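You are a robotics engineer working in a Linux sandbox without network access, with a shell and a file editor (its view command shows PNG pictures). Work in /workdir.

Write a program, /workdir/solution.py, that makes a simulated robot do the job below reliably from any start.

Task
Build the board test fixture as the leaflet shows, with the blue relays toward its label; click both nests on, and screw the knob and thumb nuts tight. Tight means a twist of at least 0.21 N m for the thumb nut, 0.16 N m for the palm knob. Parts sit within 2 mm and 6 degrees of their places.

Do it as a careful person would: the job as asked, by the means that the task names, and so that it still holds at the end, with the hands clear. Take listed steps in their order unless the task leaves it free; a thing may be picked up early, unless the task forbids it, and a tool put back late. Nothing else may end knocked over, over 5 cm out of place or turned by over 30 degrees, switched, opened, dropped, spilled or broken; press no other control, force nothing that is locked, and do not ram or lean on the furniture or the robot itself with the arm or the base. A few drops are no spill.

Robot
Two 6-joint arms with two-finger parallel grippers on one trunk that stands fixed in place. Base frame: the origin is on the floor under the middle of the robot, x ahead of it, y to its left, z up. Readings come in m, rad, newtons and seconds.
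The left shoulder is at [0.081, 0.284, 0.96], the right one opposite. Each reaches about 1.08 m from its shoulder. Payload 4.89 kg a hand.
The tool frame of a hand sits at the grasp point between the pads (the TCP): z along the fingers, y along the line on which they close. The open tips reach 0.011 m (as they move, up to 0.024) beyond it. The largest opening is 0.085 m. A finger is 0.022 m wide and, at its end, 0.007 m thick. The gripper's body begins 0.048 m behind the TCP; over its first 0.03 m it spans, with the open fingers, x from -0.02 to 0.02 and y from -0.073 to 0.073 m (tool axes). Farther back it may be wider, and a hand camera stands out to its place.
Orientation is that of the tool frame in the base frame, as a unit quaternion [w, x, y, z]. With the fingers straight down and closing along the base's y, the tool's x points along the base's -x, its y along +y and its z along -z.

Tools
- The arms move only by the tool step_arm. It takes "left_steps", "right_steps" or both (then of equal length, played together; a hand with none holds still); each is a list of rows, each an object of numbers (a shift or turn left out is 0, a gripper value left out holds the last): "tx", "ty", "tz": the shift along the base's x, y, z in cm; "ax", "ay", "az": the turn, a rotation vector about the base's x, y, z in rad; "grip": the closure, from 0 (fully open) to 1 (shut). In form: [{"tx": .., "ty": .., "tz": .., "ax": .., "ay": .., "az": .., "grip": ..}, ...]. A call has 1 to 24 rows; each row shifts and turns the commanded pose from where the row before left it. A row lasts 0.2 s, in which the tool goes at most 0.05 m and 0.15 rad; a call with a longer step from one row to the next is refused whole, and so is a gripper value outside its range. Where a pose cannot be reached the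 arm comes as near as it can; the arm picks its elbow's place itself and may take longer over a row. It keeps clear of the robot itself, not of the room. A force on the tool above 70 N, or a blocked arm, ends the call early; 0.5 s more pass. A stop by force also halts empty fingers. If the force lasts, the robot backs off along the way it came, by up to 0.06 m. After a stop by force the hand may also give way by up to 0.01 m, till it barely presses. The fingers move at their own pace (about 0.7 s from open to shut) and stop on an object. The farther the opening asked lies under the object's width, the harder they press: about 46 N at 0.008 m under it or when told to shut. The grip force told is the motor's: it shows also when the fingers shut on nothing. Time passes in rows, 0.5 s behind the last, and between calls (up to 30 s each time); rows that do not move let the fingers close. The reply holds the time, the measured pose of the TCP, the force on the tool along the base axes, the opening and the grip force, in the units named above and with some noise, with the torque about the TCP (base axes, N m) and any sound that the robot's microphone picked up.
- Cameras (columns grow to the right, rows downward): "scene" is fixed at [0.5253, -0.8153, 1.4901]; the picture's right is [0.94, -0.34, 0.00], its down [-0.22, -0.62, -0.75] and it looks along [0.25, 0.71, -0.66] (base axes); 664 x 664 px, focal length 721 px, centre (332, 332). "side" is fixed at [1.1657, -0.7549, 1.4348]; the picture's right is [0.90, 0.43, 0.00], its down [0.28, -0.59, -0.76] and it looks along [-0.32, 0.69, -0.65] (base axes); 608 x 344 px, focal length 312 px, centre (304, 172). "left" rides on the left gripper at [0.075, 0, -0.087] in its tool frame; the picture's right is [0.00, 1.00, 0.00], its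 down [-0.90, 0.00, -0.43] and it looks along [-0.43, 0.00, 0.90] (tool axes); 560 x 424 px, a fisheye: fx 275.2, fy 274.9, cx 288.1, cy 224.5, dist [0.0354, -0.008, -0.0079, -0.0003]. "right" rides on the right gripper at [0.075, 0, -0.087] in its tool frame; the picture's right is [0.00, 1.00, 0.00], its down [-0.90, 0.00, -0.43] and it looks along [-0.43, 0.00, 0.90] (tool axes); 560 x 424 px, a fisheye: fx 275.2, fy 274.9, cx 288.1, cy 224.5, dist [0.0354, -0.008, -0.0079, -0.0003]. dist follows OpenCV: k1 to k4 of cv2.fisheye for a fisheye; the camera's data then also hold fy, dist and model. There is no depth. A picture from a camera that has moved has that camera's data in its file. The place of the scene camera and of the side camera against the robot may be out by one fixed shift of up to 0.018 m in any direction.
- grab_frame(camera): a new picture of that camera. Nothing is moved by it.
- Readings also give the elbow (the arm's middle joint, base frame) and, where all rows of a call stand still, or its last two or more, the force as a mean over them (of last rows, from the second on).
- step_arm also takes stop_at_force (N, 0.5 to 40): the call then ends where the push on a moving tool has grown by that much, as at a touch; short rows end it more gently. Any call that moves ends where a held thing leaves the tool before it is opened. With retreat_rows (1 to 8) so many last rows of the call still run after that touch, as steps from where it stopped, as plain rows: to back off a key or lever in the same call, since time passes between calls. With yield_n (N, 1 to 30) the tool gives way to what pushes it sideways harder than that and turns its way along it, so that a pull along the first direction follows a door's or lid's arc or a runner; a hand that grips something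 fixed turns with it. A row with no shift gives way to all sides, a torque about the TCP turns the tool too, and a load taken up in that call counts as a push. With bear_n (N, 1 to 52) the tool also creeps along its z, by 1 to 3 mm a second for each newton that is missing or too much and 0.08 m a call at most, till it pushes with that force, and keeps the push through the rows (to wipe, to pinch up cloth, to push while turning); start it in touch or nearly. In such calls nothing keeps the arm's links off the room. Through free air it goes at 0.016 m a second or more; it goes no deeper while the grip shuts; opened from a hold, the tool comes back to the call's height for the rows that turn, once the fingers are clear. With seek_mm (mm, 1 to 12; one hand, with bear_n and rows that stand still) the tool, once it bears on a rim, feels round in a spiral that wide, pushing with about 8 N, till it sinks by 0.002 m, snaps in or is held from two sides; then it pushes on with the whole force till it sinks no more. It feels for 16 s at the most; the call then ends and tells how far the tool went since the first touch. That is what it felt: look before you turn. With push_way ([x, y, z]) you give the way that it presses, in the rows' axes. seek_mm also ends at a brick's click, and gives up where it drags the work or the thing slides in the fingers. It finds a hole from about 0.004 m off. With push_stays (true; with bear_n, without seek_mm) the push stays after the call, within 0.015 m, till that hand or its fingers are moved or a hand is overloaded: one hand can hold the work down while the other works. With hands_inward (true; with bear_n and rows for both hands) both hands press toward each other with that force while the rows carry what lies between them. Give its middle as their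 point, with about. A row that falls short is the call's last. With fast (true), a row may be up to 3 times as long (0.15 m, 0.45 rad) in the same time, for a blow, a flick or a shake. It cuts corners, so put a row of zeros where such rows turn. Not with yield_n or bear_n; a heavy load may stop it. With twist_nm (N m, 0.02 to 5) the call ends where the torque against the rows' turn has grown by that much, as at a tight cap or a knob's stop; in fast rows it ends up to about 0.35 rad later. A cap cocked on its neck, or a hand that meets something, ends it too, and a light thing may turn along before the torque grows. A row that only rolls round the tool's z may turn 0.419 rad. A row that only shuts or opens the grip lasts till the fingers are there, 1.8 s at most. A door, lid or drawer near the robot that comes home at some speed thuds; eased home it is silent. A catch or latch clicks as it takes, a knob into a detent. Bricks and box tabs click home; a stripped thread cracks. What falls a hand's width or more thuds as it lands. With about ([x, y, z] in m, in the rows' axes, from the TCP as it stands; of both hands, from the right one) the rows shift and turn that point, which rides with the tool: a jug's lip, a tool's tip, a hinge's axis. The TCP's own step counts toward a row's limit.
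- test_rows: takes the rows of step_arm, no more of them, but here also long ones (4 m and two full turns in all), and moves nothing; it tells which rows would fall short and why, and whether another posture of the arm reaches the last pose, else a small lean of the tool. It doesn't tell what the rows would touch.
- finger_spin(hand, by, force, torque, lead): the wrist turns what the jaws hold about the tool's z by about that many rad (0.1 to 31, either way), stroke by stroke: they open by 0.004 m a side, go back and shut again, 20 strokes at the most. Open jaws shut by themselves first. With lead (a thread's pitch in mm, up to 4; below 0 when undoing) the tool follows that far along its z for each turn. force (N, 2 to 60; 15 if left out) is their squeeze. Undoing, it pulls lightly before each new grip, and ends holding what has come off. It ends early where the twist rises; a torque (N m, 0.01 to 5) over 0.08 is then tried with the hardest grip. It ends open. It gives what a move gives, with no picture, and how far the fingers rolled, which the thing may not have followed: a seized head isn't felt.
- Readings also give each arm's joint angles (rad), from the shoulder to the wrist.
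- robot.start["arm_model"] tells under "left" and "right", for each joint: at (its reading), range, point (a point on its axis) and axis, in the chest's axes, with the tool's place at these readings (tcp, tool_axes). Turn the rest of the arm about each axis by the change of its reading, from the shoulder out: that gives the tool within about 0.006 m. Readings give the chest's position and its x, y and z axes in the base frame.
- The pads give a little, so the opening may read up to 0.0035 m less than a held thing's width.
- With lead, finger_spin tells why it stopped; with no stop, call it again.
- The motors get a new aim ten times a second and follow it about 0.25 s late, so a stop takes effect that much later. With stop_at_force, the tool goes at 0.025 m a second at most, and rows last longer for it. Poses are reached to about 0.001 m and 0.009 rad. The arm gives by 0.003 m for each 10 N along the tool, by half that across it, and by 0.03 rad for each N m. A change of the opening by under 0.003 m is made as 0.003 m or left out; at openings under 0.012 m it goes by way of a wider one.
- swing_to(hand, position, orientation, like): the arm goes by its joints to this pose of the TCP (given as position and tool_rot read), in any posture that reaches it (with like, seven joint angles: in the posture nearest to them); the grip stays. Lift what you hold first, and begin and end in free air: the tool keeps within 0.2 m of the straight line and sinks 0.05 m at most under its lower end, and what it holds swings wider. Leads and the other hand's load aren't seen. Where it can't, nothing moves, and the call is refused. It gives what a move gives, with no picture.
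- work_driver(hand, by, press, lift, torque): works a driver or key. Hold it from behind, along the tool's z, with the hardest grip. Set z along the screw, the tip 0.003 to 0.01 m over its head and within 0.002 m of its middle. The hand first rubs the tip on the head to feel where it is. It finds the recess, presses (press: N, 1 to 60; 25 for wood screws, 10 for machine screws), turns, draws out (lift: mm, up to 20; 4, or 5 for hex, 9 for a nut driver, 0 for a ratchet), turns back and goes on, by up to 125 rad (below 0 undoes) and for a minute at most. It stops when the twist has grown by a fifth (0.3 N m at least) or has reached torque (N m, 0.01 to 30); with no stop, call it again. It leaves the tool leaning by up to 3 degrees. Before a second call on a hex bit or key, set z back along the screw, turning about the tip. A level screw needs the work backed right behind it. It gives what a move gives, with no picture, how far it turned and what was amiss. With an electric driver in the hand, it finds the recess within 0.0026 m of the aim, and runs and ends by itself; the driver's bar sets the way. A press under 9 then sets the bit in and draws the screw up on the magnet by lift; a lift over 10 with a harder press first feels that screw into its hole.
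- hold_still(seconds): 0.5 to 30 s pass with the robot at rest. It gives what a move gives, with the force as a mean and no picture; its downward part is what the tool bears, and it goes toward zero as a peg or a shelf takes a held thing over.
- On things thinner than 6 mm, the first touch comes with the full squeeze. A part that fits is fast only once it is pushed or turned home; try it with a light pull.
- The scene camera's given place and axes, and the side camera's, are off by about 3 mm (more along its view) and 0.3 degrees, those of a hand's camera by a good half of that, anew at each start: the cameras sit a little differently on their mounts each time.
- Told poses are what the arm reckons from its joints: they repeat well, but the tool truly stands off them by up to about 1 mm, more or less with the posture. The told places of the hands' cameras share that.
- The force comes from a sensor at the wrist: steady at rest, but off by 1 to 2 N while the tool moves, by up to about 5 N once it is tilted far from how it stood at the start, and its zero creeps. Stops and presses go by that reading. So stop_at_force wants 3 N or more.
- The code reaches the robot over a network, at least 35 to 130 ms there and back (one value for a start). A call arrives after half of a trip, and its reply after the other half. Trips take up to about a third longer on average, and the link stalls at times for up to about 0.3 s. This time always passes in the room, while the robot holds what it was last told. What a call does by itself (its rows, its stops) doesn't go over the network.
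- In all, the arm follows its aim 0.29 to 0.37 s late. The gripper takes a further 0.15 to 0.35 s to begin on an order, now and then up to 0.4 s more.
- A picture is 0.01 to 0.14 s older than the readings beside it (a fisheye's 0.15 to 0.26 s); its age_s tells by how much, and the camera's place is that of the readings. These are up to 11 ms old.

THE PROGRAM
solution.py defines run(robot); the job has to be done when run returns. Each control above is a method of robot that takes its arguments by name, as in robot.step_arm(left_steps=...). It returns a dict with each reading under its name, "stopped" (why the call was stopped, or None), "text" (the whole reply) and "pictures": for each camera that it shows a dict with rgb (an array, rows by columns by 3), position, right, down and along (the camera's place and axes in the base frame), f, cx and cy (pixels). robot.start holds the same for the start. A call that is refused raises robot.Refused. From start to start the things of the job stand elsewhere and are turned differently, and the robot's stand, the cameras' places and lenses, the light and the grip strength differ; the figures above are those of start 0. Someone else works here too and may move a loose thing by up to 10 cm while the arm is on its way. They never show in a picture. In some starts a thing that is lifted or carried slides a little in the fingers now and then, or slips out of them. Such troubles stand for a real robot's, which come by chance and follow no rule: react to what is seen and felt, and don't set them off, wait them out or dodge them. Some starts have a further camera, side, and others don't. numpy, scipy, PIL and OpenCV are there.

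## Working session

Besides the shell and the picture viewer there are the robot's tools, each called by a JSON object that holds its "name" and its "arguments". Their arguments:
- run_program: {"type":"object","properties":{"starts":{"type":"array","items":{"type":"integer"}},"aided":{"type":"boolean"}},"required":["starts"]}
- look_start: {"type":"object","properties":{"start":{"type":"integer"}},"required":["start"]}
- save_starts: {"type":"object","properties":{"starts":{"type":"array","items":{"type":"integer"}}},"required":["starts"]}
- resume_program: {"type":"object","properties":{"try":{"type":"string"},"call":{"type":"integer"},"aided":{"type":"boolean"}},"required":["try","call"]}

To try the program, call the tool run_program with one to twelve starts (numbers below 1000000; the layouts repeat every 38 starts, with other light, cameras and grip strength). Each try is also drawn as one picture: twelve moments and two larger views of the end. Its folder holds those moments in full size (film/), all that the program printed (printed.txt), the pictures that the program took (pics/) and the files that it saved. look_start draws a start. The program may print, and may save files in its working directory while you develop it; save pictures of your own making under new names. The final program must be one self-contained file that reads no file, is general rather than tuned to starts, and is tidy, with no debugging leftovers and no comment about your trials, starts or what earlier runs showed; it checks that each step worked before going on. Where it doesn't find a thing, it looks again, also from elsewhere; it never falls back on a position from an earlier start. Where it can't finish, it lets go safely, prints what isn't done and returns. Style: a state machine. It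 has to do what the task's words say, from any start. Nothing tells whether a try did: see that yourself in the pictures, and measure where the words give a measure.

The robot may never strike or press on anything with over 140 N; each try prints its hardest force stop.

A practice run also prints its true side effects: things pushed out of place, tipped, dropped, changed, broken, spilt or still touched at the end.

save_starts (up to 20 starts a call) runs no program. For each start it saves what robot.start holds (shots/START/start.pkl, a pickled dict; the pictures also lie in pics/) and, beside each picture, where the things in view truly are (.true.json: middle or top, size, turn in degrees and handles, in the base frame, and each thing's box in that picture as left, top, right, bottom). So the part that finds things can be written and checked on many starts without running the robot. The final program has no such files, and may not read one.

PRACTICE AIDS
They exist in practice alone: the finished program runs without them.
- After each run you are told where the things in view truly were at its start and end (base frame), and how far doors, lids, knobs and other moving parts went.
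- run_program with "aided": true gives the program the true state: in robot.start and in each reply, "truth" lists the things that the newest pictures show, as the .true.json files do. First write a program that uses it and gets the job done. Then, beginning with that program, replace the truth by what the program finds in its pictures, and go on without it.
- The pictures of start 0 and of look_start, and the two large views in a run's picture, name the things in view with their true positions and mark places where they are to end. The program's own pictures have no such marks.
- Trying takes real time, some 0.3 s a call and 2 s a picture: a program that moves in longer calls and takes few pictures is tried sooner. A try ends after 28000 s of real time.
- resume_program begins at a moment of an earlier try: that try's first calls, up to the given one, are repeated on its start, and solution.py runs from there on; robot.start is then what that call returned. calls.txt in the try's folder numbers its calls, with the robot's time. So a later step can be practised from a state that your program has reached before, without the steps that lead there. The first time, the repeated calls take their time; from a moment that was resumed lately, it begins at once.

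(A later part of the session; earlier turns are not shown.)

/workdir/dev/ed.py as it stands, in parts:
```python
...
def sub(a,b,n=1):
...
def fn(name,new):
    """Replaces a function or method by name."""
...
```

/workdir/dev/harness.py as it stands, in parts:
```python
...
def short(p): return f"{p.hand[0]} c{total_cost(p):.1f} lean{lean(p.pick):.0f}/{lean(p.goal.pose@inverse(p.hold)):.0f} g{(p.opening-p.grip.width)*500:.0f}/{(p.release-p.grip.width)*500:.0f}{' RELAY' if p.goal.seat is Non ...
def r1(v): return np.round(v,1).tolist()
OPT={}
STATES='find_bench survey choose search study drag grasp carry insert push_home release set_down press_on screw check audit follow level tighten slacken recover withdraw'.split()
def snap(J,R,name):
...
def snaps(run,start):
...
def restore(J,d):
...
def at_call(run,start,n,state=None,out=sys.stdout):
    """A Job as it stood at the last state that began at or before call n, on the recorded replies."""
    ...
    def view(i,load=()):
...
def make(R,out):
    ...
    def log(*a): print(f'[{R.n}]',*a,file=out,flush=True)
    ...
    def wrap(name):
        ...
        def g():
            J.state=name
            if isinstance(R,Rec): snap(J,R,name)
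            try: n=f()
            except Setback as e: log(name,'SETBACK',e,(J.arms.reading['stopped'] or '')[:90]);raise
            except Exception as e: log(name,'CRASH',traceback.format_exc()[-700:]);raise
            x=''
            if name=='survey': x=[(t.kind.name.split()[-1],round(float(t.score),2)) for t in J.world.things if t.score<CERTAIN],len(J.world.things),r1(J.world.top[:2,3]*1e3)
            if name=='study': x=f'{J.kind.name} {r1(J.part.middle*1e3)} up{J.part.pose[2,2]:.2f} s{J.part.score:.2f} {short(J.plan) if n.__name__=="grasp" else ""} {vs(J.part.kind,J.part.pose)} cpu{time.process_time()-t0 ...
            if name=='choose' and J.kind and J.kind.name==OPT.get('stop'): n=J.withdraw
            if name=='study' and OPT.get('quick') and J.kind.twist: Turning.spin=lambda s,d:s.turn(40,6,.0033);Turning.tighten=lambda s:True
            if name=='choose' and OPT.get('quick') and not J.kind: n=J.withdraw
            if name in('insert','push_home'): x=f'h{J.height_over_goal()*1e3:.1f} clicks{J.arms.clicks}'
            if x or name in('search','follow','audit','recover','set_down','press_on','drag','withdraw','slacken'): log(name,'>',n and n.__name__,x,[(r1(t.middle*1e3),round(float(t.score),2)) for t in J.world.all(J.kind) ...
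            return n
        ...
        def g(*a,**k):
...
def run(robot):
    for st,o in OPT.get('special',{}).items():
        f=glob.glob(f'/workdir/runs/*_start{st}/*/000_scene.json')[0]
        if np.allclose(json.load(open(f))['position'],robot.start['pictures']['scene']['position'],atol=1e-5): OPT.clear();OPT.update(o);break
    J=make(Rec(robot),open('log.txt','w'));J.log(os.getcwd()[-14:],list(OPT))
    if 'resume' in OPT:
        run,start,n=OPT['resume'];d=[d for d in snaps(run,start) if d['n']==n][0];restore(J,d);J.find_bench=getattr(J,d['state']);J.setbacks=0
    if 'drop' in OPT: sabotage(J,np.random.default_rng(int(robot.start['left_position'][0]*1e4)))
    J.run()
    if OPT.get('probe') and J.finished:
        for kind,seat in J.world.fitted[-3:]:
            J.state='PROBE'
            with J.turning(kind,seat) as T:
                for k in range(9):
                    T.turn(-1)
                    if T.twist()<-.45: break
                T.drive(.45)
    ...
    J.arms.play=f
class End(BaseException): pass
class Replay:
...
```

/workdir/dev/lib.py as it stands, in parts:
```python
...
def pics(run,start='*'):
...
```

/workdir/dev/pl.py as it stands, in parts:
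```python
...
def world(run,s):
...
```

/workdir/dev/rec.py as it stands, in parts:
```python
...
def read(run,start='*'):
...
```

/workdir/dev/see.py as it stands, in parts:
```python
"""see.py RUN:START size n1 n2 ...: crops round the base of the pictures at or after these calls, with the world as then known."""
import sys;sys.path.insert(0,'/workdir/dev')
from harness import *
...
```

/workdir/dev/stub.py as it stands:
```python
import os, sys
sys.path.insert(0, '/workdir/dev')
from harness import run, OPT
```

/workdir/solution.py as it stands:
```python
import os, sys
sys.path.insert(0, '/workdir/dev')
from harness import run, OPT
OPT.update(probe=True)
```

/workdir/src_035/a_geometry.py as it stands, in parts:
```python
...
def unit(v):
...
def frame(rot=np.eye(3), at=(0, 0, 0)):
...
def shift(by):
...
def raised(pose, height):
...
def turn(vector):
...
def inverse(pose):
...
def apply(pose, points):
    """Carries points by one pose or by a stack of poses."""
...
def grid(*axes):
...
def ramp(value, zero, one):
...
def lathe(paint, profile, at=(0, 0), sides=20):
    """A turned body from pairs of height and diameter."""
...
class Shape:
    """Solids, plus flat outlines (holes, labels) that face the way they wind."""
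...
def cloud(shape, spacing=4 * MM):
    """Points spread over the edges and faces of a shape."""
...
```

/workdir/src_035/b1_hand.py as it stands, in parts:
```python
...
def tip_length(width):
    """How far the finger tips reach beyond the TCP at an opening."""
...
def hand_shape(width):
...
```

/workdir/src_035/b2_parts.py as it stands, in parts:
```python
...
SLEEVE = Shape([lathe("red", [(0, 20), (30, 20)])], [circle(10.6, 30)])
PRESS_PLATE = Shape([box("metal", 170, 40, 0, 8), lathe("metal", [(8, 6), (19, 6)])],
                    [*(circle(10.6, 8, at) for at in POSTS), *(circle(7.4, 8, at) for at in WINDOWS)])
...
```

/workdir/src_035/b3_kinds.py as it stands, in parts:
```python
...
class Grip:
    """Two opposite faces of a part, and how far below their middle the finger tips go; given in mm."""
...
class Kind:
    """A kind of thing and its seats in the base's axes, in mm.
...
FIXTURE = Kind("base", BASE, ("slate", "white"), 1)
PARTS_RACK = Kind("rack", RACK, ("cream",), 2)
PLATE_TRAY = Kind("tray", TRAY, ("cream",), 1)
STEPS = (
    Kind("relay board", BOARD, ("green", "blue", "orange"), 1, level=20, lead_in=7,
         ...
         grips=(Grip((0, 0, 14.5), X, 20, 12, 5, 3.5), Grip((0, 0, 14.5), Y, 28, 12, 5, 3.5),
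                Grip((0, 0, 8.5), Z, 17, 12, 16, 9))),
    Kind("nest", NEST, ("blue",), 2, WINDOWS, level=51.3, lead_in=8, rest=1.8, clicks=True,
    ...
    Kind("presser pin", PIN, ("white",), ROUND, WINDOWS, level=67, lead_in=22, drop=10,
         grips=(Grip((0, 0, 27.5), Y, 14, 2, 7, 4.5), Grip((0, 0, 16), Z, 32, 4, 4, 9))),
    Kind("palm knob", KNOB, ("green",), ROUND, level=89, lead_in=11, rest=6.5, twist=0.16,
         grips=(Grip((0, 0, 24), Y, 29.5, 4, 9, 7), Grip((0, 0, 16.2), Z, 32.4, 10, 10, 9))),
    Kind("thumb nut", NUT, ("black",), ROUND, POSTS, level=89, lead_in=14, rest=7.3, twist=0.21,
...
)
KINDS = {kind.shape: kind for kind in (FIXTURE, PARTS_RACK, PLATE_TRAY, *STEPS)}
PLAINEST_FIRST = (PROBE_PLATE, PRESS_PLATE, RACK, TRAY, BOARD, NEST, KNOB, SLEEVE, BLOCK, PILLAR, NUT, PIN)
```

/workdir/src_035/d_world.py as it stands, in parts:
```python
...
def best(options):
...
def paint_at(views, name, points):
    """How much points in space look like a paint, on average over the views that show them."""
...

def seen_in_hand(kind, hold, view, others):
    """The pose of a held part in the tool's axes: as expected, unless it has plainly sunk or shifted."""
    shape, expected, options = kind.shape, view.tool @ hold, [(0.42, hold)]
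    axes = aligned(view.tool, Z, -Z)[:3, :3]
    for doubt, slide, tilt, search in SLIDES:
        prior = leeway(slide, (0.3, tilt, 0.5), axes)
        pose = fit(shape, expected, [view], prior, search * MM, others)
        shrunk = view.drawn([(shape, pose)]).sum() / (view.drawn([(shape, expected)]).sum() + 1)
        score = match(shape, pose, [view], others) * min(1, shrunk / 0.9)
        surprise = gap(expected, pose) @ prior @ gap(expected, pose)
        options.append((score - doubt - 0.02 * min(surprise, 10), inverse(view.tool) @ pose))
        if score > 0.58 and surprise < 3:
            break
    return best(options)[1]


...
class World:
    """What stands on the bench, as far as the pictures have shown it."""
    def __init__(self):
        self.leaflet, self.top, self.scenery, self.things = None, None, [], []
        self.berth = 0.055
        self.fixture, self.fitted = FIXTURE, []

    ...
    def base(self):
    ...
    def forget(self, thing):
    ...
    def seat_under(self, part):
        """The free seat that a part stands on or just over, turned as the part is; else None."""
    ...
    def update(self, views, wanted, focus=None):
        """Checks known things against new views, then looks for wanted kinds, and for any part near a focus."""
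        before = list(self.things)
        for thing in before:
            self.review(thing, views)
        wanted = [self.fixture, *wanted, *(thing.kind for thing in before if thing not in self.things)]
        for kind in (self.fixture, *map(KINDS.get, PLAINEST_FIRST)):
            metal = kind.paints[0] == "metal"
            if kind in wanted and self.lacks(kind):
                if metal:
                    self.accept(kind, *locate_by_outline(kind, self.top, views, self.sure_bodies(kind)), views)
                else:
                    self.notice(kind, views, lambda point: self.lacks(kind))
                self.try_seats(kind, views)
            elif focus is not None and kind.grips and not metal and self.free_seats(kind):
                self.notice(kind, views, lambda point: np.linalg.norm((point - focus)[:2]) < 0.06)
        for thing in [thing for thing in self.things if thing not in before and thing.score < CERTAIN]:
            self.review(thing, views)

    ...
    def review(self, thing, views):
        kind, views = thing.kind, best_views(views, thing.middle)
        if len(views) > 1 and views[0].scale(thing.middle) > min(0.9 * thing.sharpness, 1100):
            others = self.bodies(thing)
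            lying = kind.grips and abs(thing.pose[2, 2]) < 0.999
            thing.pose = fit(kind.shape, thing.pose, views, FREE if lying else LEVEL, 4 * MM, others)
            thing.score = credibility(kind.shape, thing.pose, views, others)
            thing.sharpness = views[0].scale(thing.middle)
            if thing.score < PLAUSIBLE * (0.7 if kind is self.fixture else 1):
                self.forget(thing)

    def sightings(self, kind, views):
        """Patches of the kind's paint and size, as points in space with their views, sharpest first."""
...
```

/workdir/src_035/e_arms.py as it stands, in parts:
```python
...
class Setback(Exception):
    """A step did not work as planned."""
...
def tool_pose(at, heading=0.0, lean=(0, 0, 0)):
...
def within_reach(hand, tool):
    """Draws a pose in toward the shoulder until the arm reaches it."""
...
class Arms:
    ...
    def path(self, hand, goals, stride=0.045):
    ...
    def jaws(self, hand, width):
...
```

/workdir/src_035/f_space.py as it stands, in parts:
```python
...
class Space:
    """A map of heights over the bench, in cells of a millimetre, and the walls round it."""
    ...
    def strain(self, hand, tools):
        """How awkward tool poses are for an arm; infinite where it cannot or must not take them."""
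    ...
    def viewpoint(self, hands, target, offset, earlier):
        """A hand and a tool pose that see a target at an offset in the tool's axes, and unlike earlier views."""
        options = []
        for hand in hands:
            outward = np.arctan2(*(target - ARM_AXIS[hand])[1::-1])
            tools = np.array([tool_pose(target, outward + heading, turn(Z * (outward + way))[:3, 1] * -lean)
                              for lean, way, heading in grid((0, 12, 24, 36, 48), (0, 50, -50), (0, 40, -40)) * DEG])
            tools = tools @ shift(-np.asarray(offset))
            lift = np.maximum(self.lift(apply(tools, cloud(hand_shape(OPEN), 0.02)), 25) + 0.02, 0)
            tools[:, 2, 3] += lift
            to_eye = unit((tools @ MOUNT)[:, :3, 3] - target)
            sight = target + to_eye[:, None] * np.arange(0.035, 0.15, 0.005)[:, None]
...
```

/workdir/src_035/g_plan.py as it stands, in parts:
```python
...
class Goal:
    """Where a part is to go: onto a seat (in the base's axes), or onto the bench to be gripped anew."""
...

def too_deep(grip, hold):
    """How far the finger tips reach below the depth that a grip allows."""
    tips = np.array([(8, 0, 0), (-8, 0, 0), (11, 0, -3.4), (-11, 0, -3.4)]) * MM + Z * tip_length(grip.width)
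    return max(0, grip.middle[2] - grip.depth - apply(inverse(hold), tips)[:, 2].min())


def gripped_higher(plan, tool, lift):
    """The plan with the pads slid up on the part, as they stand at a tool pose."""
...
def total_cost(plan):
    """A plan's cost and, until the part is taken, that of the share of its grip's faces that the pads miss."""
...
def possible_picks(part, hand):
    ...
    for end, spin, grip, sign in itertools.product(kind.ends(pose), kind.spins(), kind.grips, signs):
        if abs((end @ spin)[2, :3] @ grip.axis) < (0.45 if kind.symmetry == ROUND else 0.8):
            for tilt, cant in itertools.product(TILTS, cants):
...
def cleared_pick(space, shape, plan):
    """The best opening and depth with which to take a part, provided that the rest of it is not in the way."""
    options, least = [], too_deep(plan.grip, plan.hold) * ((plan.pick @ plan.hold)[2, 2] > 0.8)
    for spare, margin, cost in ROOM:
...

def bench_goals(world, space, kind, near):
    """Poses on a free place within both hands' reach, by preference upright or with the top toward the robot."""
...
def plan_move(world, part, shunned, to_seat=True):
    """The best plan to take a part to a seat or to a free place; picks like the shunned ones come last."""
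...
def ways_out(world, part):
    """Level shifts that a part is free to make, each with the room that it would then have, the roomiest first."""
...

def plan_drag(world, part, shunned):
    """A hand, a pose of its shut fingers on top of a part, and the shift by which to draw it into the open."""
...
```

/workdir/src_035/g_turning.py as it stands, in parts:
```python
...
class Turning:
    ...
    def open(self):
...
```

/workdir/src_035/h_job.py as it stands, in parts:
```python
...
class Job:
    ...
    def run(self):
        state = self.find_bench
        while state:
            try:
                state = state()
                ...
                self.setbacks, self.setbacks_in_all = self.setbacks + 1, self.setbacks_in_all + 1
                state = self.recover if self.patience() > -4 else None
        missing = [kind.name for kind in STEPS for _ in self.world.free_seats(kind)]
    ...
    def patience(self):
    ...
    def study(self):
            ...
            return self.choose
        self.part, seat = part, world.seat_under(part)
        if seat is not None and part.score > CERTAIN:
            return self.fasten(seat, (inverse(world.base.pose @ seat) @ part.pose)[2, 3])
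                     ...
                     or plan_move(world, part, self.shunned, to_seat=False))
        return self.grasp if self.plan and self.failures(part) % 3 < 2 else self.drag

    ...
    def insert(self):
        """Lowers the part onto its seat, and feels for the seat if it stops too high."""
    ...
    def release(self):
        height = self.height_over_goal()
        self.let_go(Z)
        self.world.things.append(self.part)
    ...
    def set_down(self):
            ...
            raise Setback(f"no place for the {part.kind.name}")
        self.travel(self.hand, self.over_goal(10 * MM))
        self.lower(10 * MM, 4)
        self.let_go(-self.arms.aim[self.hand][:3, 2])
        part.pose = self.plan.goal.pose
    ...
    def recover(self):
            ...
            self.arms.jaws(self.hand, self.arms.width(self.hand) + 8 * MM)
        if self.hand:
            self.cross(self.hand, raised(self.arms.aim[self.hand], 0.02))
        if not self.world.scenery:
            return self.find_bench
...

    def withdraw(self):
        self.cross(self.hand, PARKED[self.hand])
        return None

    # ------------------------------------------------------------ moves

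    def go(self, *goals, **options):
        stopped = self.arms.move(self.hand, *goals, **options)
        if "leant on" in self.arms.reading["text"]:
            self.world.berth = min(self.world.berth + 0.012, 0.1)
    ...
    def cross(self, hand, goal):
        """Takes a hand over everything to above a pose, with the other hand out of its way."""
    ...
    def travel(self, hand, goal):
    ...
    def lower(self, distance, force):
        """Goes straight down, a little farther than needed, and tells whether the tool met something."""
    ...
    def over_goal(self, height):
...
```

```bash
cd /workdir && cat > /tmp/e.py <<'E'
import sys;sys.path.insert(0,'/workdir/dev')
from ed import *
# viewpoint
sub('''        options = []
        for hand in hands:
            outward''','''        options, outline = [], np.vstack([cloud(hand_shape(width), 0.02) for width in (0, OPEN)])
        for hand in hands:
            outward''')
sub("self.lift(apply(tools, cloud(hand_shape(OPEN), 0.02)), 25) + 0.02, 0)","self.lift(apply(tools, outline), 25) + 0.018, 0)")
# furniture
sub("PRESS_PLATE, RACK, TRAY, BOARD","PRESS_PLATE, TRAY, RACK, BOARD")
sub("wanted = [self.fixture, *wanted, *(thing.kind for thing in before if thing not in self.things)]",
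    "wanted = [self.fixture, *STANDS, *wanted, *(thing.kind for thing in before if thing not in self.things)]")
sub('''PARTS_RACK = Kind("rack", RACK, ("cream",), 2)
PLATE_TRAY = Kind("tray", TRAY, ("cream",), 1)
''','''STANDS = (Kind("rack", RACK, ("cream",), 2), Kind("tray", TRAY, ("cream",), 1))
''')
sub("(FIXTURE, PARTS_RACK, PLATE_TRAY, *STEPS)","(FIXTURE, *STANDS, *STEPS)")
sub('''        for thing in before:
            self.review(thing, views)
''','''        for thing in before:
            if thing.kind not in STANDS or thing.score <= CERTAIN:
                self.review(thing, views)
''')
# stem grips
sub('''                Grip((0, 0, 8.5), Z, 17, 12, 16, 9))),''','''                Grip((0, 0, 4), X, 14, 12, 7, 4), Grip((0, 0, 4), Y, 20, 8, 7, 4), Grip((0, 0, 8.5), Z, 17, 12, 16, 9))),''')
sub('''grips=(Grip((0, 0, 27.5), Y, 14, 2, 7, 4.5), Grip((0, 0, 16), Z, 32, 4, 4, 9))),''','''grips=(Grip((0, 0, 27.5), Y, 14, 2, 7, 4.5), Grip((0, 0, 11), Y, 7, 2, 10, 6),
                Grip((0, 0, 16), Z, 32, 4, 4, 9))),''')
sub('''grips=(Grip((0, 0, 24), Y, 29.5, 4, 9, 7), Grip((0, 0, 16.2), Z, 32.4, 10, 10, 9))),''','''grips=(Grip((0, 0, 24), Y, 29.5, 4, 9, 7), Grip((0, 0, 7), Y, 15, 2, 12, 6),
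                Grip((0, 0, 16.2), Z, 32.4, 10, 10, 9))),''')
# stud
sub('''PRESS_PLATE = Shape([box("metal", 170, 40, 0, 8), lathe("metal", [(8, 6), (19, 6)])],''','''STUD = lathe("metal", [(8, 6), (19, 6)])
PRESS_PLATE = Shape([box("metal", 170, 40, 0, 8), STUD],''')
sub('''def seen_in_hand(''','''def with_stud_placed(pose, views):
    """The press plate's pose with the stud on top if views show it there, and else with the stud underneath."""
    under, on_top = sorted((pose, pose @ shift(8 * MM * Z) @ turn(X * np.pi)), key=lambda either: either[2, 2])
    return on_top if paint_at(views, "edge", apply(on_top, STUD.corners)).mean() > 0.2 else under


def seen_in_hand(''')
sub('''        self.part, seat = part, world.seat_under(part)
''','''        if kind.shape is PRESS_PLATE:
            part.pose = with_stud_placed(part.pose, self.views)
        self.part, seat = part, world.seat_under(part)
''')
# bench goals
fn('bench_goals','''
def tipped(shape, tip):
    """The pose of a shape that stood with its middle over the origin, and is tipped over an edge of its foot."""
    corners = apply(turn(tip), shape.corners)
    foot = corners[:, 2] < corners[:, 2].min() + 0.5 * MM
    return shift((shape.corners[foot] * (1, 1, 0) - corners[foot]).mean(0)) @ turn(tip)


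def bench_goals(world, space, kind, near):
    """Poses on free places within both hands' reach, by preference upright or with the top toward the robot."""
    shape, goals = kind.shape, []
    spots = apply(world.top, grid(np.arange(-0.5, 0.5, 0.01), np.arange(shape.radius - 0.27, 0.03, 0.01), [0]))
    remoteness = np.max([np.linalg.norm(spots - ARM_AXIS[hand], axis=1) for hand in HANDS], 0)
    bother = (15 * np.maximum(remoteness - 0.78, 0) + np.linalg.norm(spots - near, axis=1)
              + sum(5 * (np.linalg.norm((spots - spot)[:, :2], axis=1) < shape.radius + 0.02) for spot in world.unsafe))
    tips = [0 * X, 180 * X, *(angle * axis for angle in (50, 80, 95) for axis in (X, -X, Y, -Y))]
    for heading in (turn(Z * yaw * DEG) for yaw in range(0, 360, 30)):
        footprint = spots[:, None] + apply(heading, cloud(shape, 0.02))
        crowding = sum(weight * (space.under(footprint, margin).max(1) > BENCH + MM)
                       for margin, weight in ((10, 30), (25, 4), (45, 3), (70, 1)))
        spot, trouble = spots[np.argmin(crowding + bother)], np.min(crowding + bother)
        for tip in tips:
            pose = shift(spot) @ heading @ tipped(shape, tip * DEG)
            height = apply(pose, cloud(shape))[:, 2].mean() - BENCH
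            facing = max(pose[:2, 2] @ unit(spot[:2]), -0.5)
            goals.append(Goal(pose, cost=trouble + tip @ tip / 300 + 300 * height + 5 * facing))
    return goals
''')
sub('''        self.berth = 0.055
''','''        self.berth, self.unsafe = 0.055, []
''')
sub('''kind is self.fixture else 1):
                self.forget(thing)
''','''kind is self.fixture else 1):
                self.forget(thing)
                self.unsafe.append(thing.middle)
''')
sub('''        self.travel(self.hand, self.over_goal(10 * MM))
''','''        self.world.unsafe.append(self.plan.goal.pose[:3, 3])
        self.travel(self.hand, self.over_goal(10 * MM))
        self.world.unsafe.pop()
''')
sub("self.let_go(-self.arms.aim[self.hand][:3, 2])","self.let_go(-self.arms.aim[self.hand][:3, 2] * max(0.03, part.kind.shape.radius))")
sub("self.let_go(Z)","self.let_go()")
fn('Job.rise','''
    def rise(self, by=0.03 * Z):
        self.go(within_reach(self.hand, shift(by) @ self.arms.aim[self.hand]), stride=0.01)
''')
fn('Job.let_go','''
    def let_go(self, retreat=0.03 * Z):
        self.arms.jaws(self.hand, self.plan.release)
        self.holding = False
        self.rise(retreat)
''')
# push
fn('plan_drag','''
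def plan_push(world, part, shunned):
    """A hand, poses of its shut fingers before and after they push a part into the open, and the part's shift."""
    without, including, options = Space(world, part), Space(world), []
    outline = cloud(hand_shape(0), 3 * MM)
    outline = np.vstack([outline[outline[:, 2] > 0.016], cloud(hand_shape(0), 12 * MM)])
    leans = [0 * X, *(turn(Z * way)[:3, 0] * lean for lean, way in grid((15, 32, 50), range(0, 360, 45)) * DEG)]
    for (merit, way), share in itertools.product(ways_out(world, part)[:9], (0.5, 1)):
        behind = share * ((part.middle - apply(part.pose, part.kind.shape.corners)) @ unit(way)).max() + 7 * MM
        line = part.middle - behind * unit(way) + np.linspace(-6 * MM * unit(way), way, 8)
        turns = [tool_pose((0, 0, 0), np.arctan2(way[1], way[0]) + heading * DEG, lean) @ shift(-Z * tip_length(0))
                 for heading in range(0, 360, 45) for lean in leans]
        tools = np.array([shift(point) @ turns for point in line])
        swept = apply(tools, outline)
        touch = including.lift(swept, 1)
        lift = np.maximum(without.lift(swept, 2).max(0), touch[0]) + 2 * MM
        tools[..., 2, 3] += lift
        bite = touch.max(0) - lift
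        costs = (3 * ramp(bite, 8 * MM, 2 * MM) + 0.5 * np.abs(tools[0, :, :3, 0] @ unit(way))
                 + sum(np.abs((tools[0] - tried) * (1, 1, 1, 50)).max((1, 2)) < 0.5 for tried in shunned))
        for hand in HANDS:
            cost = np.where(bite > 2 * MM, costs + 0.3 * without.strain(hand, tools[[0, -1]]).max(0), np.inf)
            options.append((merit - cost.min(), hand, *tools[[0, -1], cost.argmin()], way))
    return best(option for option in options if np.isfinite(option[0]))[1:]
''')
fn('Job.drag','''
    def push(self):
        """Pushes a part that cannot be gripped toward the open, with the tips of the shut fingers."""
        hand, *course = plan_push(self.world, self.part, self.shunned)
        self.shunned.append(shift(self.part.middle))
        if not hand:
            raise Setback(f"no way to get at the {self.kind.name}")
        start, end, way = course
        self.shunned.append(start)
        self.arms.jaws(hand, 0)
        self.travel(hand, start)
        self.go(end, stride=5 * MM, stop_at_force=9)
        self.rise()
        self.part.pose = shift(way / 2) @ self.part.pose
        self.setbacks += 0.5
        return self.choose
''')
sub("else self.drag","else self.push")
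# giving up
sub('''        while state:
''','''        while state and self.patience() > -12:
''')
sub("state = self.recover if self.patience() > -4 else None","state = self.recover")
sub('''        if self.hand:
            self.cross(self.hand, raised(self.arms.aim[self.hand], 0.02))
''','''        if self.patience() < -3:
            return self.withdraw
        if self.hand:
            self.cross(self.hand, raised(self.arms.aim[self.hand], 0.02))
''')
fn('Job.withdraw','''
    def withdraw(self):
        """Takes the hand clear; a part that it still holds is first lowered until it rests on something."""
        if self.holding:
            self.lower(self.arms.aim[self.hand][2, 3] - BENCH, 5)
            self.let_go()
        self.cross(self.hand, PARKED[self.hand])
        return None
''')
E
python3 /tmp/e.py; sed -i "s/study drag grasp/study drag push grasp/; s/'press_on','drag'/'press_on','push'/" dev/harness.py; awk 'length>120{print FILENAME": "FNR}' src/*.py
cat > dev/flip.py <<'E'
"""Offline: plans for parts lying in odd attitudes on the open bench."""
import sys;sys.path.insert(0,'/workdir/dev')
from harness import *
from scipy.spatial import ConvexHull
def fall(shape,pose):
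    P=shape.corners;H=ConvexHull(P);com=cloud(shape,.002).mean(0);d=-pose[2,:3].copy()
    h=lambda d:((P-com)@d).max();rng=np.random.default_rng(0);d0=d.copy()
    for _ in range(6000):
        e=unit(d+rng.normal(size=3)*.01)
        if h(e)<h(d): d=e
    R=Rotation.align_vectors([-Z],[pose[:3,:3]@d])[0].as_matrix()@pose[:3,:3];q=frame(R,apply(pose,com)-R@com)
    return raised(q,BENCH-apply(q,P)[:,2].min())
run,st=sys.argv[1].split(':');S=snaps(run,st);rng=np.random.default_rng(int(st))
for k in STEPS:
  if sys.argv[2:] and k.name.split()[-1] not in sys.argv[2:]: continue
  n=[s['n'] for s in S if s['state']=='grasp' and s['kind']==k.name][0]
  for tip in ([178*X+2*Y] if k.long else [90*X] if k.reversible else [180*X,95*X] if k.symmetry==ROUND else [180*X,95*X,95*Y]):
    if k.name=='probe plate': continue
    J=at_call(run,st,n,'grasp');W=J.world;P=J.part;spot=min(bench_goals(W,Space(W,P),k,P.middle),key=lambda g:g.cost).pose[:3,3]
    P.pose=fall(k.shape,shift(spot)@turn(Z*rng.uniform(0,6.3))@turn(tip*DEG));o=[];t0=time.time()
    for _ in range(5):
        o.append(f'[{np.arccos(P.pose[2,2].clip(-1,1))/DEG:.0f}]');p=plan_move(W,P,[]) or plan_move(W,P,[],False);o.append(short(p))
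        if not p or p.goal.seat is not None: break
        o.append(f'w{p.grip.width*1e3:.0f} ->{np.arccos(p.goal.pose[2,2].clip(-1,1))/DEG:.0f}');P.pose=fall(k.shape,p.goal.pose)
    print(k.name,*o,f'{time.time()-t0:.0f}s',flush=True)
E
python3 dev/flip.py 35:191 & python3 dev/flip.py 35:210 > /tmp/o; wait; cat /tmp/o
```

```text
src/b3_kinds.py: 91
relay board [180] r c39.9 lean45/55 g6/6 RELAY w76 ->80 [102] l c17.5 lean30/22 g6/6 RELAY w76 ->50 [0] l c0.5 lean0/0 g6/6 4s
relay board [102] l c18.7 lean22/30 g6/6 RELAY w76 ->50 [0] l c0.5 lean0/0 g6/6 2s
relay board [167] l c46.4 lean45/53 g6/6 RELAY w76 ->95 [102] r c12.8 lean52/50 g6/4 2s
pillar [90] l c8.8 lean52/38 g6/6 1s
probe block [180] l c46.1 lean46/55 g3/6 RELAY w20 ->80 [73] l c7.8 lean45/28 g6/6 3s
probe block [68] l c7.0 lean30/38 g6/6 0s
probe block [73] l c7.9 lean45/28 g6/6 0s
nest [180] l c38.2 lean52/48 g6/6 RELAY w54 ->80 [90] l c8.7 lean52/38 g6/6 2s
nest [90] l c9.3 lean52/38 g6/6 0s
nest [90] r c8.7 lean52/38 g6/6 0s
sleeve [90] l c7.9 lean52/38 g6/6 1s
press plate [147] l c78.7 lean35/55 g6/6 RELAY w40 ->95 [147] r c77.0 lean35/55 g6/6 RELAY w40 ->95 [147] r c76.2 lean35/55 g6/6 RELAY w40 ->95 [147] r c76.2 lean35/55 g6/6 RELAY w40 ->95 [147] r c76.2 lean35/55 g6/6 RELAY w40 ->95 8s
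presser pin [180] l c113.3 lean0/0 g6/6 RELAY w7 ->180 [180] l c113.3 lean0/0 g6/6 RELAY w7 ->180 [180] l c113.3 lean0/0 g6/6 RELAY w7 ->180 [180] l c113.3 lean0/0 g6/6 RELAY w7 ->180 [180] l c113.3 lean0/0 g6/6 RELAY w7 ->180 18s
presser pin [79] l c8.7 lean52/26 g6/6 2s
palm knob [180] l c32.7 lean52/48 g6/6 RELAY w30 ->80 [70] l c5.0 lean38/32 g6/6 2s
palm knob [70] l c5.0 lean38/32 g6/6 0s
thumb nut [180] l c33.5 lean52/48 g6/6 RELAY w28 ->80 [90] r c7.7 lean52/38 g6/6 2s
thumb nut [90] l c12.0 lean22/18 g6/6 RELAY w28 ->50 [0] r c0.0 lean0/0 g6/6 2s
relay board [180] r c41.6 lean52/48 g4/6 RELAY w76 ->80 [102] l c13.3 lean52/50 g6/4 3s
relay board [102] r c14.0 lean52/50 g4/4 1s
relay board [167] r c39.8 lean52/35 g6/6 RELAY w76 ->80 [101] r c15.6 lean45/56 g6/2 2s
pillar [90] r c8.6 lean52/38 g6/6 1s
probe block [180] l c113.2 lean0/0 g6/6 RELAY w20 ->180 [180] l c113.2 lean0/0 g6/6 RELAY w20 ->180 [180] l c113.2 lean0/0 g6/6 RELAY w20 ->180 [180] l c113.2 lean0/0 g6/6 RELAY w20 ->180 [180] l c113.2 lean0/0 g6/6 RELAY w20 ->180 15s
probe block [68] r c6.6 lean30/38 g6/6 1s
probe block [73] r c7.8 lean45/28 g6/6 0s
nest [180] r c41.6 lean52/48 g6/6 RELAY w54 ->80 [90] r c20.6 lean10/41 g6/6 RELAY w11 ->50 [0] r c7.5 lean30/30 g6/2 4s
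nest [90] r c9.3 lean45/45 g6/6 1s
nest [90] r c8.8 lean45/45 g6/6 0s
sleeve [90] r c7.8 lean52/38 g6/6 1s
press plate [147] r c80.1 lean35/55 g6/6 RELAY w40 ->95 [147] r c83.2 lean35/55 g6/6 RELAY w40 ->95 [147] r c83.2 lean35/55 g6/6 RELAY w40 ->95 [147] r c83.2 lean35/55 g6/6 RELAY w40 ->95 [147] r c83.2 lean35/55 g6/6 RELAY w40 ->95 13s
presser pin [180] l c113.8 lean0/0 g6/6 RELAY w7 ->180 [180] l c113.8 lean0/0 g6/6 RELAY w7 ->180 [180] l c113.8 lean0/0 g6/6 RELAY w7 ->180 [180] l c113.8 lean0/0 g6/6 RELAY w7 ->180 [180] l c113.8 lean0/0 g6/6 RELAY w7 ->180 18s
presser pin [79] l c8.8 lean52/27 g6/6 1s
palm knob [180] r c34.3 lean52/48 g6/6 RELAY w30 ->80 [70] r c5.0 lean38/32 g6/6 2s
palm knob [70] r c5.9 lean33/39 g6/6 0s
thumb nut [180] r c35.0 lean52/48 g6/6 RELAY w28 ->80 [90] r c7.7 lean52/38 g6/6 2s
thumb nut [90] r c7.8 lean52/38 g6/6 0s
```

```bash
cd /workdir && cat > /tmp/e.py <<'E'
import sys;sys.path.insert(0,'/workdir/dev')
from ed import *
fn('too_deep','''
def too_deep(grip, hold):
    """How far the finger tips reach past the depth that a grip allows."""
    tips = np.array([(8, 0, 0), (-8, 0, 0), (11, 0, -3.4), (-11, 0, -3.4)]) * MM + Z * tip_length(grip.width)
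    depths = (apply(inverse(hold), tips) - grip.middle)[:, 2] * np.sign(hold[2, 2])
    return max(0, depths.max() - grip.depth)
''')
sub("* ((plan.pick @ plan.hold)[2, 2] > 0.8)","* (abs((plan.pick @ plan.hold)[2, 2]) > 0.9)")
sub("for angle in (50, 80, 95)","for angle in (50, 78, 86)")
sub("ROUND else 0.8):","ROUND else 0.88):")
sub('''Grip((0, 0, 4), Y, 20, 8, 7, 4), Grip((0, 0, 8.5), Z''','''Grip((0, 0, 4), Y, 20, 8, 7, 4),
                Grip((0, 0, 8.5), Z''')
E
python3 /tmp/e.py; sed -i 's/(\[178\*X+2\*Y\] if/([178*X+2*Y,180*X,173*Y] if/; s/P.pose=fall(k.shape,shift(spot)@turn(Z\*rng.uniform(0,6.3))@turn(tip\*DEG));/P.pose=fall(k.shape,shift(spot)@turn(Z*rng.uniform(0,6.3))@turn(tip*DEG),0 if k.long and tip[0]!=178 else 6000);/; s/def fall(shape,pose)/def fall(shape,pose,N=6000)/; s/range(6000)/range(N)/; s/for _ in range(5)/for _ in range(4)/' dev/flip.py;  python3 dev/flip.py 35:191 board block plate pin nest nut & python3 dev/flip.py 35:210 board block plate pin knob > /tmp/o; wait; cat /tmp/o
```

```text
relay board [180] r c40.7 lean52/50 g6/6 RELAY w76 ->78 [102] l c17.5 lean30/22 g6/6 RELAY w76 ->50 [0] l c0.5 lean0/0 g6/6 4s
relay board [102] l c18.7 lean22/30 g6/6 RELAY w76 ->50 [0] l c0.5 lean0/0 g6/6 2s
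relay board [167] r c49.4 lean40/51 g6/6 RELAY w76 ->78 [0] l c0.4 lean0/0 g6/6 3s
probe block [180] l c34.7 lean52/50 g6/6 RELAY w20 ->78 [73] l c7.8 lean45/28 g6/6 3s
probe block [68] l c7.0 lean30/38 g6/6 1s
probe block [73] r c8.1 lean30/43 g6/6 1s
nest [180] l c37.4 lean52/50 g6/6 RELAY w54 ->78 [90] l c8.7 lean52/38 g6/6 2s
nest [90] l c9.6 lean52/38 g6/6 0s
nest [90] l c9.0 lean45/45 g6/6 1s
press plate [147] l c26.7 lean56/45 g6/6 RELAY w8 ->50 [0] r c1.2 lean0/0 g6/6 2s
press plate [180] l c63.6 lean38/56 g6/6 RELAY w40 ->86 [0] r c1.2 lean0/0 g6/6 2s
press plate [173] r c55.4 lean45/50 g6/6 RELAY w40 ->78 [0] r c1.2 lean0/0 g6/6 3s
presser pin [180] l c36.4 lean45/49 g6/6 RELAY w7 ->86 [79] l c8.8 lean52/27 g6/6 4s
presser pin [79] l c8.7 lean52/26 g6/6 2s
thumb nut [180] l c32.8 lean52/50 g6/6 RELAY w28 ->78 [90] r c7.7 lean52/38 g6/6 2s
thumb nut [90] l c7.7 lean52/38 g6/6 0s
relay board [180] r c42.3 lean52/50 g6/6 RELAY w76 ->78 [102] l c13.3 lean52/50 g6/4 3s
relay board [102] r c14.0 lean52/50 g4/4 1s
relay board [167] r c40.6 lean38/51 g6/6 RELAY w76 ->78 [0] r c0.3 lean0/0 g6/6 2s
probe block [180] r c35.4 lean52/50 g6/6 RELAY w14 ->78 [68] r c6.5 lean30/38 g6/6 3s
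probe block [68] r c8.0 lean22/46 g6/6 1s
probe block [73] r c7.8 lean45/28 g6/6 1s
press plate [147] r c124.8 lean25/0 g6/6 RELAY w40 ->180 [147] r c27.3 lean56/45 g6/6 RELAY w8 ->50 [0] r c1.7 lean5/5 g6/6 6s
press plate [180] r c60.2 lean52/50 g6/6 RELAY w40 ->78 [0] r c6.9 lean22/22 g6/6 3s
press plate [173] r c59.9 lean45/50 g6/6 RELAY w40 ->78 [0] r c6.9 lean22/22 g6/6 4s
presser pin [180] r c36.8 lean45/49 g6/6 RELAY w7 ->86 [79] r c8.8 lean52/26 g6/6 5s
presser pin [79] r c8.9 lean45/34 g6/6 1s
palm knob [180] r c33.6 lean52/50 g6/6 RELAY w30 ->78 [70] r c5.0 lean38/32 g6/6 3s
palm knob [70] l c5.9 lean33/39 g6/6 0s
```

```bash
cd /workdir && cat > /tmp/a.py <<'E'
import sys;sys.path.insert(0,'/workdir/dev')
from harness import *
for d in sorted(glob.glob('runs/027_*')+glob.glob('runs/035_*')):
    run,st=d[5:8],d.split('start')[1];S=snaps(run,st);last=np.zeros(3)
    if not glob.glob(d+'/keep') : continue
    for s in S:
        if s['state']=='drag' and np.linalg.norm(s['part'][1][:3,3]-last)>.01:
            last=s['part'][1][:3,3];J=at_call(run,st,s['n'],'drag');W=J.world;P=J.part;t=time.time();h,*c=plan_push(W,P,[])
            print(st,s['n'],P.kind.name,r1(apply(inverse(W.base.pose),P.middle)*1e3),h,h and (r1((apply(c[0],Z*tip_length(0))-P.middle)@W.base.pose[:3,:3]*1e3),round(lean(c[0])),r1(c[2]@W.base.pose[:3,:3]*1e3)),len(ways_out(W,P)),f'{time.time()-t:.0f}s',short(plan_move(W,P,[]) or plan_move(W,P,[],False)))
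E
cat > /tmp/b.py <<'E'
import sys;sys.path.insert(0,'/workdir/dev')
from harness import *
for d in sorted(glob.glob('runs/027_*')+glob.glob('runs/035_*')):
    run,st=d[5:8],d.split('start')[1];S=snaps(run,st)
    if not glob.glob(d+'/keep') : continue
    n=S[2]['n'];J=at_call(run,st,n,'choose');W=J.world;V=[J.view(i) for i in J.pics(0,n)];k=len(W.things);W.things=[];W.update(V,KINDS.values())
    print(st,k,len(W.things),[(t.kind.name,round(float(t.score),2)) for t in W.things if t.kind in STANDS or t.score<.65],end=' | ',flush=True)
E
python3 /tmp/b.py > /tmp/o & python3 /tmp/a.py; wait; cat /tmp/o
```

```text
152 415 probe block [-166.0, 87.6, 8.4] right ([16.7, -16.3, -6.9], 0, [-28.6, 28.0, -0.0]) 17 3s l c34.2 lean52/51 g6/6 RELAY
152 1227 palm knob [-166.4, 87.2, 16.0] right ([19.7, -19.1, -14.5], 0, [-28.7, 27.9, 0.0]) 17 3s r c0.0 lean0/0 g6/6
161 297 pillar [64.9, 10.5, 25.5] left ([16.6, 27.0, -3.9], 15, [-4.2, -6.8, 0.0]) 5 2s r c25.1 lean22/14 g4/6 RELAY
161 342 pillar [109.4, 19.0, 6.0] left ([-4.7, 32.1, 0.8], 32, [5.8, -39.6, 0.1]) 10 4s NONE
161 369 pillar [111.1, 19.5, 5.7] right ([4.7, -32.6, -2.2], 0, [-5.8, 39.6, -0.1]) 13 3s r c17.1 lean5/35 g1/6 RELAY
161 419 pillar [109.6, 14.4, 2.8] right ([4.0, -32.7, 2.9], 15, [-4.8, 39.7, -0.1]) 13 3s NONE
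161 475 pillar [51.8, 19.3, 34.6] None None 0 0s r c3.5 lean3/2 g1/6
171 686 probe block [41.9, -237.2, 7.7] left ([-21.5, 1.5, 0.5], 0, [39.9, -2.8, -0.1]) 17 2s l c32.8 lean52/50 g6/6 RELAY
171 793 probe block [37.5, -237.5, 8.3] right ([17.2, 25.6, -7.6], 0, [-22.4, -33.2, -0.0]) 18 3s l c7.8 lean52/21 g6/6
171 1089 palm knob [213.8, 28.7, 16.4] right ([16.6, 12.0, -0.8], 0, [-32.4, -23.5, -0.1]) 18 3s r c32.2 lean52/50 g6/6 RELAY
172 335 probe block [210.6, 54.0, 8.9] right ([-16.6, -13.4, 0.4], 0, [31.2, 25.1, 0.1]) 17 3s r c34.9 lean52/50 g6/6 RELAY
172 696 probe block [220.5, 36.7, 9.3] left ([28.6, -0.6, -6.6], 0, [-40.0, 0.8, -0.1]) 18 4s r c0.9 lean0/0 g6/6
174 204 pillar [-44.6, 7.6, 28.2] left ([-25.0, -20.7, 8.8], 50, [30.8, 25.5, 0.0]) 11 2s NONE
174 218 pillar [-50.9, 7.8, 15.3] None None 12 2s NONE
174 233 pillar [-47.6, 5.8, 25.9] left ([-25.4, -21.0, 4.6], 50, [30.8, 25.5, 0.0]) 10 3s NONE
179 437 press plate [-2.1, 75.7, 9.4] left ([-54.6, -15.1, 6.8], 32, [38.6, 10.7, 0.0]) 7 2s NONE
211 302 nest [62.0, 120.0, 6.6] right ([-36.8, 10.2, -4.2], 0, [38.5, -10.7, -0.1]) 18 3s r c1.7 lean1/0 g2/6
152 21 21 [('tray', 0.89), ('rack', 0.93)] | 160 21 21 [('tray', 0.85), ('rack', 0.97)] | 161 21 21 [('tray', 0.74), ('rack', 0.92)] | 164 21 21 [('tray', 0.83), ('rack', 0.95)] | 171 21 21 [('tray', 0.9), ('rack', 0.96)] | 172 20 20 [('tray', 0.88), ('rack', 0.98), ('relay board', 0.62)] | 174 21 21 [('tray', 0.88), ('rack', 0.86)] | 179 21 21 [('tray', 0.88), ('rack', 0.96)] | 185 21 21 [('tray', 0.86), ('rack', 0.96)] | 189 20 21 [('tray', 0.9), ('rack', 0.93)] | 191 21 21 [('tray', 0.67), ('rack', 0.95)] | 192 21 21 [('tray', 0.79), ('rack', 0.97)] | 194 21 21 [('tray', 0.92), ('rack', 0.96)] | 195 21 21 [('tray', 0.81), ('rack', 0.91)] | 197 20 20 [('tray', 0.83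), ('rack', 0.97), ('relay board', 0.61)] | 206 21 21 [('tray', 0.88), ('rack', 0.88)] | 210 20 20 [('tray', 0.89), ('rack', 0.91), ('relay board', 0.61), ('presser pin', 0.61)] | 211 22 22 [('tray', 0.84), ('rack', 0.83), ('presser pin', 0.57), ('presser pin', 0.62)] | 213 21 21 [('tray', 0.83), ('rack', 0.94), ('pillar', 0.64)] | 214 20 21 [('tray', 0.9), ('rack', 0.82)] | 215 21 21 [('tray', 0.8), ('rack', 0.94)] | 225 21 21 [('tray', 0.82), ('rack', 0.93)] | 
```

```bash
cd /workdir && python3 - <<'E'
s=open('dev/harness.py').read()
s=s.replace("    J.run()\n    if OPT.get('probe')","    if 'flip' in OPT: flipper(J,np.random.default_rng(int(robot.start['left_position'][0]*1e4)+1))\n    J.run()\n    if OPT.get('probe')")
s=s.replace("class End(BaseException)",'''def flipper(J,rng):
    """Dev only: turns parts upside down on the bench first, to practise righting them."""
    study=J.study;real=lib.bench_goals;left={}
    def bad(W,sp,k,near):
        spot=min(real(W,sp,k,near),key=lambda g:g.cost).pose[:3,3]*(1,1,0)+BENCH*Z
        tips=[180*X]+[a*x for a in(100,135) for x in(X,-X,Y,-Y)]
        return [Goal(shift(spot)@turn(Z*y*DEG)@tipped(k.shape,t*DEG),cost=(180-abs(t.sum()))/2+3*rng.random()) for t in tips for y in range(0,360,30)]
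    def g():
        lib.bench_goals=real;n=study();k=J.kind
        if k.name not in left: left[k.name]=3*(rng.random()<OPT['flip'].get(k.name,0))
        if left[k.name] and n.__name__ in('grasp','push'):
            J.setbacks=0;J.shunned=[]
            if J.part.pose[2,2]<-.7: left[k.name]=0;J.log('  FLIPPED',k.name);return n
            lib.bench_goals=bad;p=plan_move(J.world,J.part,[],False);left[k.name]-=1
            if p: J.plan=p;J.log('  FLIPPING',short(p),round(p.goal.pose[2,2],2));return J.grasp
            lib.bench_goals=real
        return n
    g.__name__='study';J.study=g
class End(BaseException)''')
open('dev/harness.py','w').write(s)
E
cp dev/stub.py solution.py; cat >> solution.py <<'E'
F=dict(quick=True, flip={'relay board':.7,'probe block':.5,'nest':.6,'press plate':.9,'presser pin':.4,'palm knob':.5,'thumb nut':.5})
OPT.update(quick=True, drop={'*':.3}, special={s:F for s in (228,231,234,248)})
E
cat dev/smoke.py; python3 dev/pl.py 0:4 | tail -20
```

```text
import sys,os,tempfile
sys.path.insert(0,'/workdir/dev')
import harness
from harness import *
os.chdir(tempfile.mkdtemp())
OPT['drop']={'*':1}
R=Replay(18,46,400)
try: harness.run(R)
except End: pass
print(open('log.txt').read()[-600:])
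f=open('snaps.pkl','rb');n=0
while True:
    try: d=pickle.load(f);n+=1
    except EOFError: break
J=make(Replay(18,46,9999),sys.stdout);restore(J,d);print(n,d['state'],len(J.world.things))Traceback (most recent call last):
  File "/workdir/dev/pl.py", line 13, in <module>
    W=world(*map(int,a.split(':')));out=[];t0=time.time()
  File "/workdir/dev/pl.py", line 6, in world
    V,W=survey(run,s);pickle.dump((W.leaflet,W.top,[(b.solids[0].rings/MM) for b,p in W.scenery[1:]],[(t.kind.name,t.pose,t.score) for t in W.things]),open(f,'wb'))
        ~~~~~~^^^^^^^
  File "/workdir/dev/sv.py", line 17, in survey
    from first import first;V=first(s,14);W=World();W.find_furniture(V)
                              ~~~~~^^^^^^
  File "/workdir/dev/first.py", line 10, in first
    P=[(i,h,dict(p,rgb=cv2.imdecode(p['rgb'],1)),r) for i,h,p,r in pickle.load(open(f'/workdir/first/{st}.pkl','rb'))][:count]
                                                                               ~~~~^^^^^^^^^^^^^^^^^^^^^^^^^^^^^^^^^
FileNotFoundError: [Errno 2] No such file or directory: '/workdir/first/4.pkl'
```

```bash
cd /workdir && cat > dev/same.py <<'E'
"""Re-plans the recorded grasps of a run and prints those that now differ."""
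import sys;sys.path.insert(0,'/workdir/dev')
from harness import *
for a in sys.argv[1:]:
    run,st=a.split(':');S=snaps(run,st);J=at_call(run,st,S[2]['n'],out=open('/dev/null','w'));t=time.time()
    for s in S:
        if s['state']=='grasp' and s['plan'][6]['seat'] is not None:
            J.world=World();restore(J,s);p=plan_move(J.world,J.part,J.shunned)
            if not p or abs(total_cost(p)-total_cost(J.plan))>.15 or p.grip.width!=J.plan.grip.width: print(st,s['n'],J.kind.name,short(J.plan),J.plan.grip.width,'->',short(p),p and p.grip.width)
    print(st,'done',round(time.time()-t))
E
python3 dev/same.py 35:191 35:194 35:213 35:211 & python3 dev/same.py 35:215 35:225 35:210 35:192 >/tmp/o; wait; cat /tmp/o
```

```text
191 done 12
194 done 12
213 done 16
211 done 14
215 done 12
225 done 10
210 done 16
192 done 12
```

```bash
cd /workdir && python3 - <<'E'
s=open('dev/harness.py').read()
a=s.index("        f=glob.glob(f'/workdir/runs/*_start{st}");b=s.index("OPT.clear();OPT.update(o)")
s=s[:a]+"        if os.getcwd().endswith(f'_start{st}'): "+s[b:]
open('dev/harness.py','w').write(s)
E
python3 -c "
import sys;sys.path.insert(0,'/workdir');import solution;print(solution.OPT.keys())"; cp -r src src_036
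```

```text
dict_keys(['quick', 'drop', 'special'])
```

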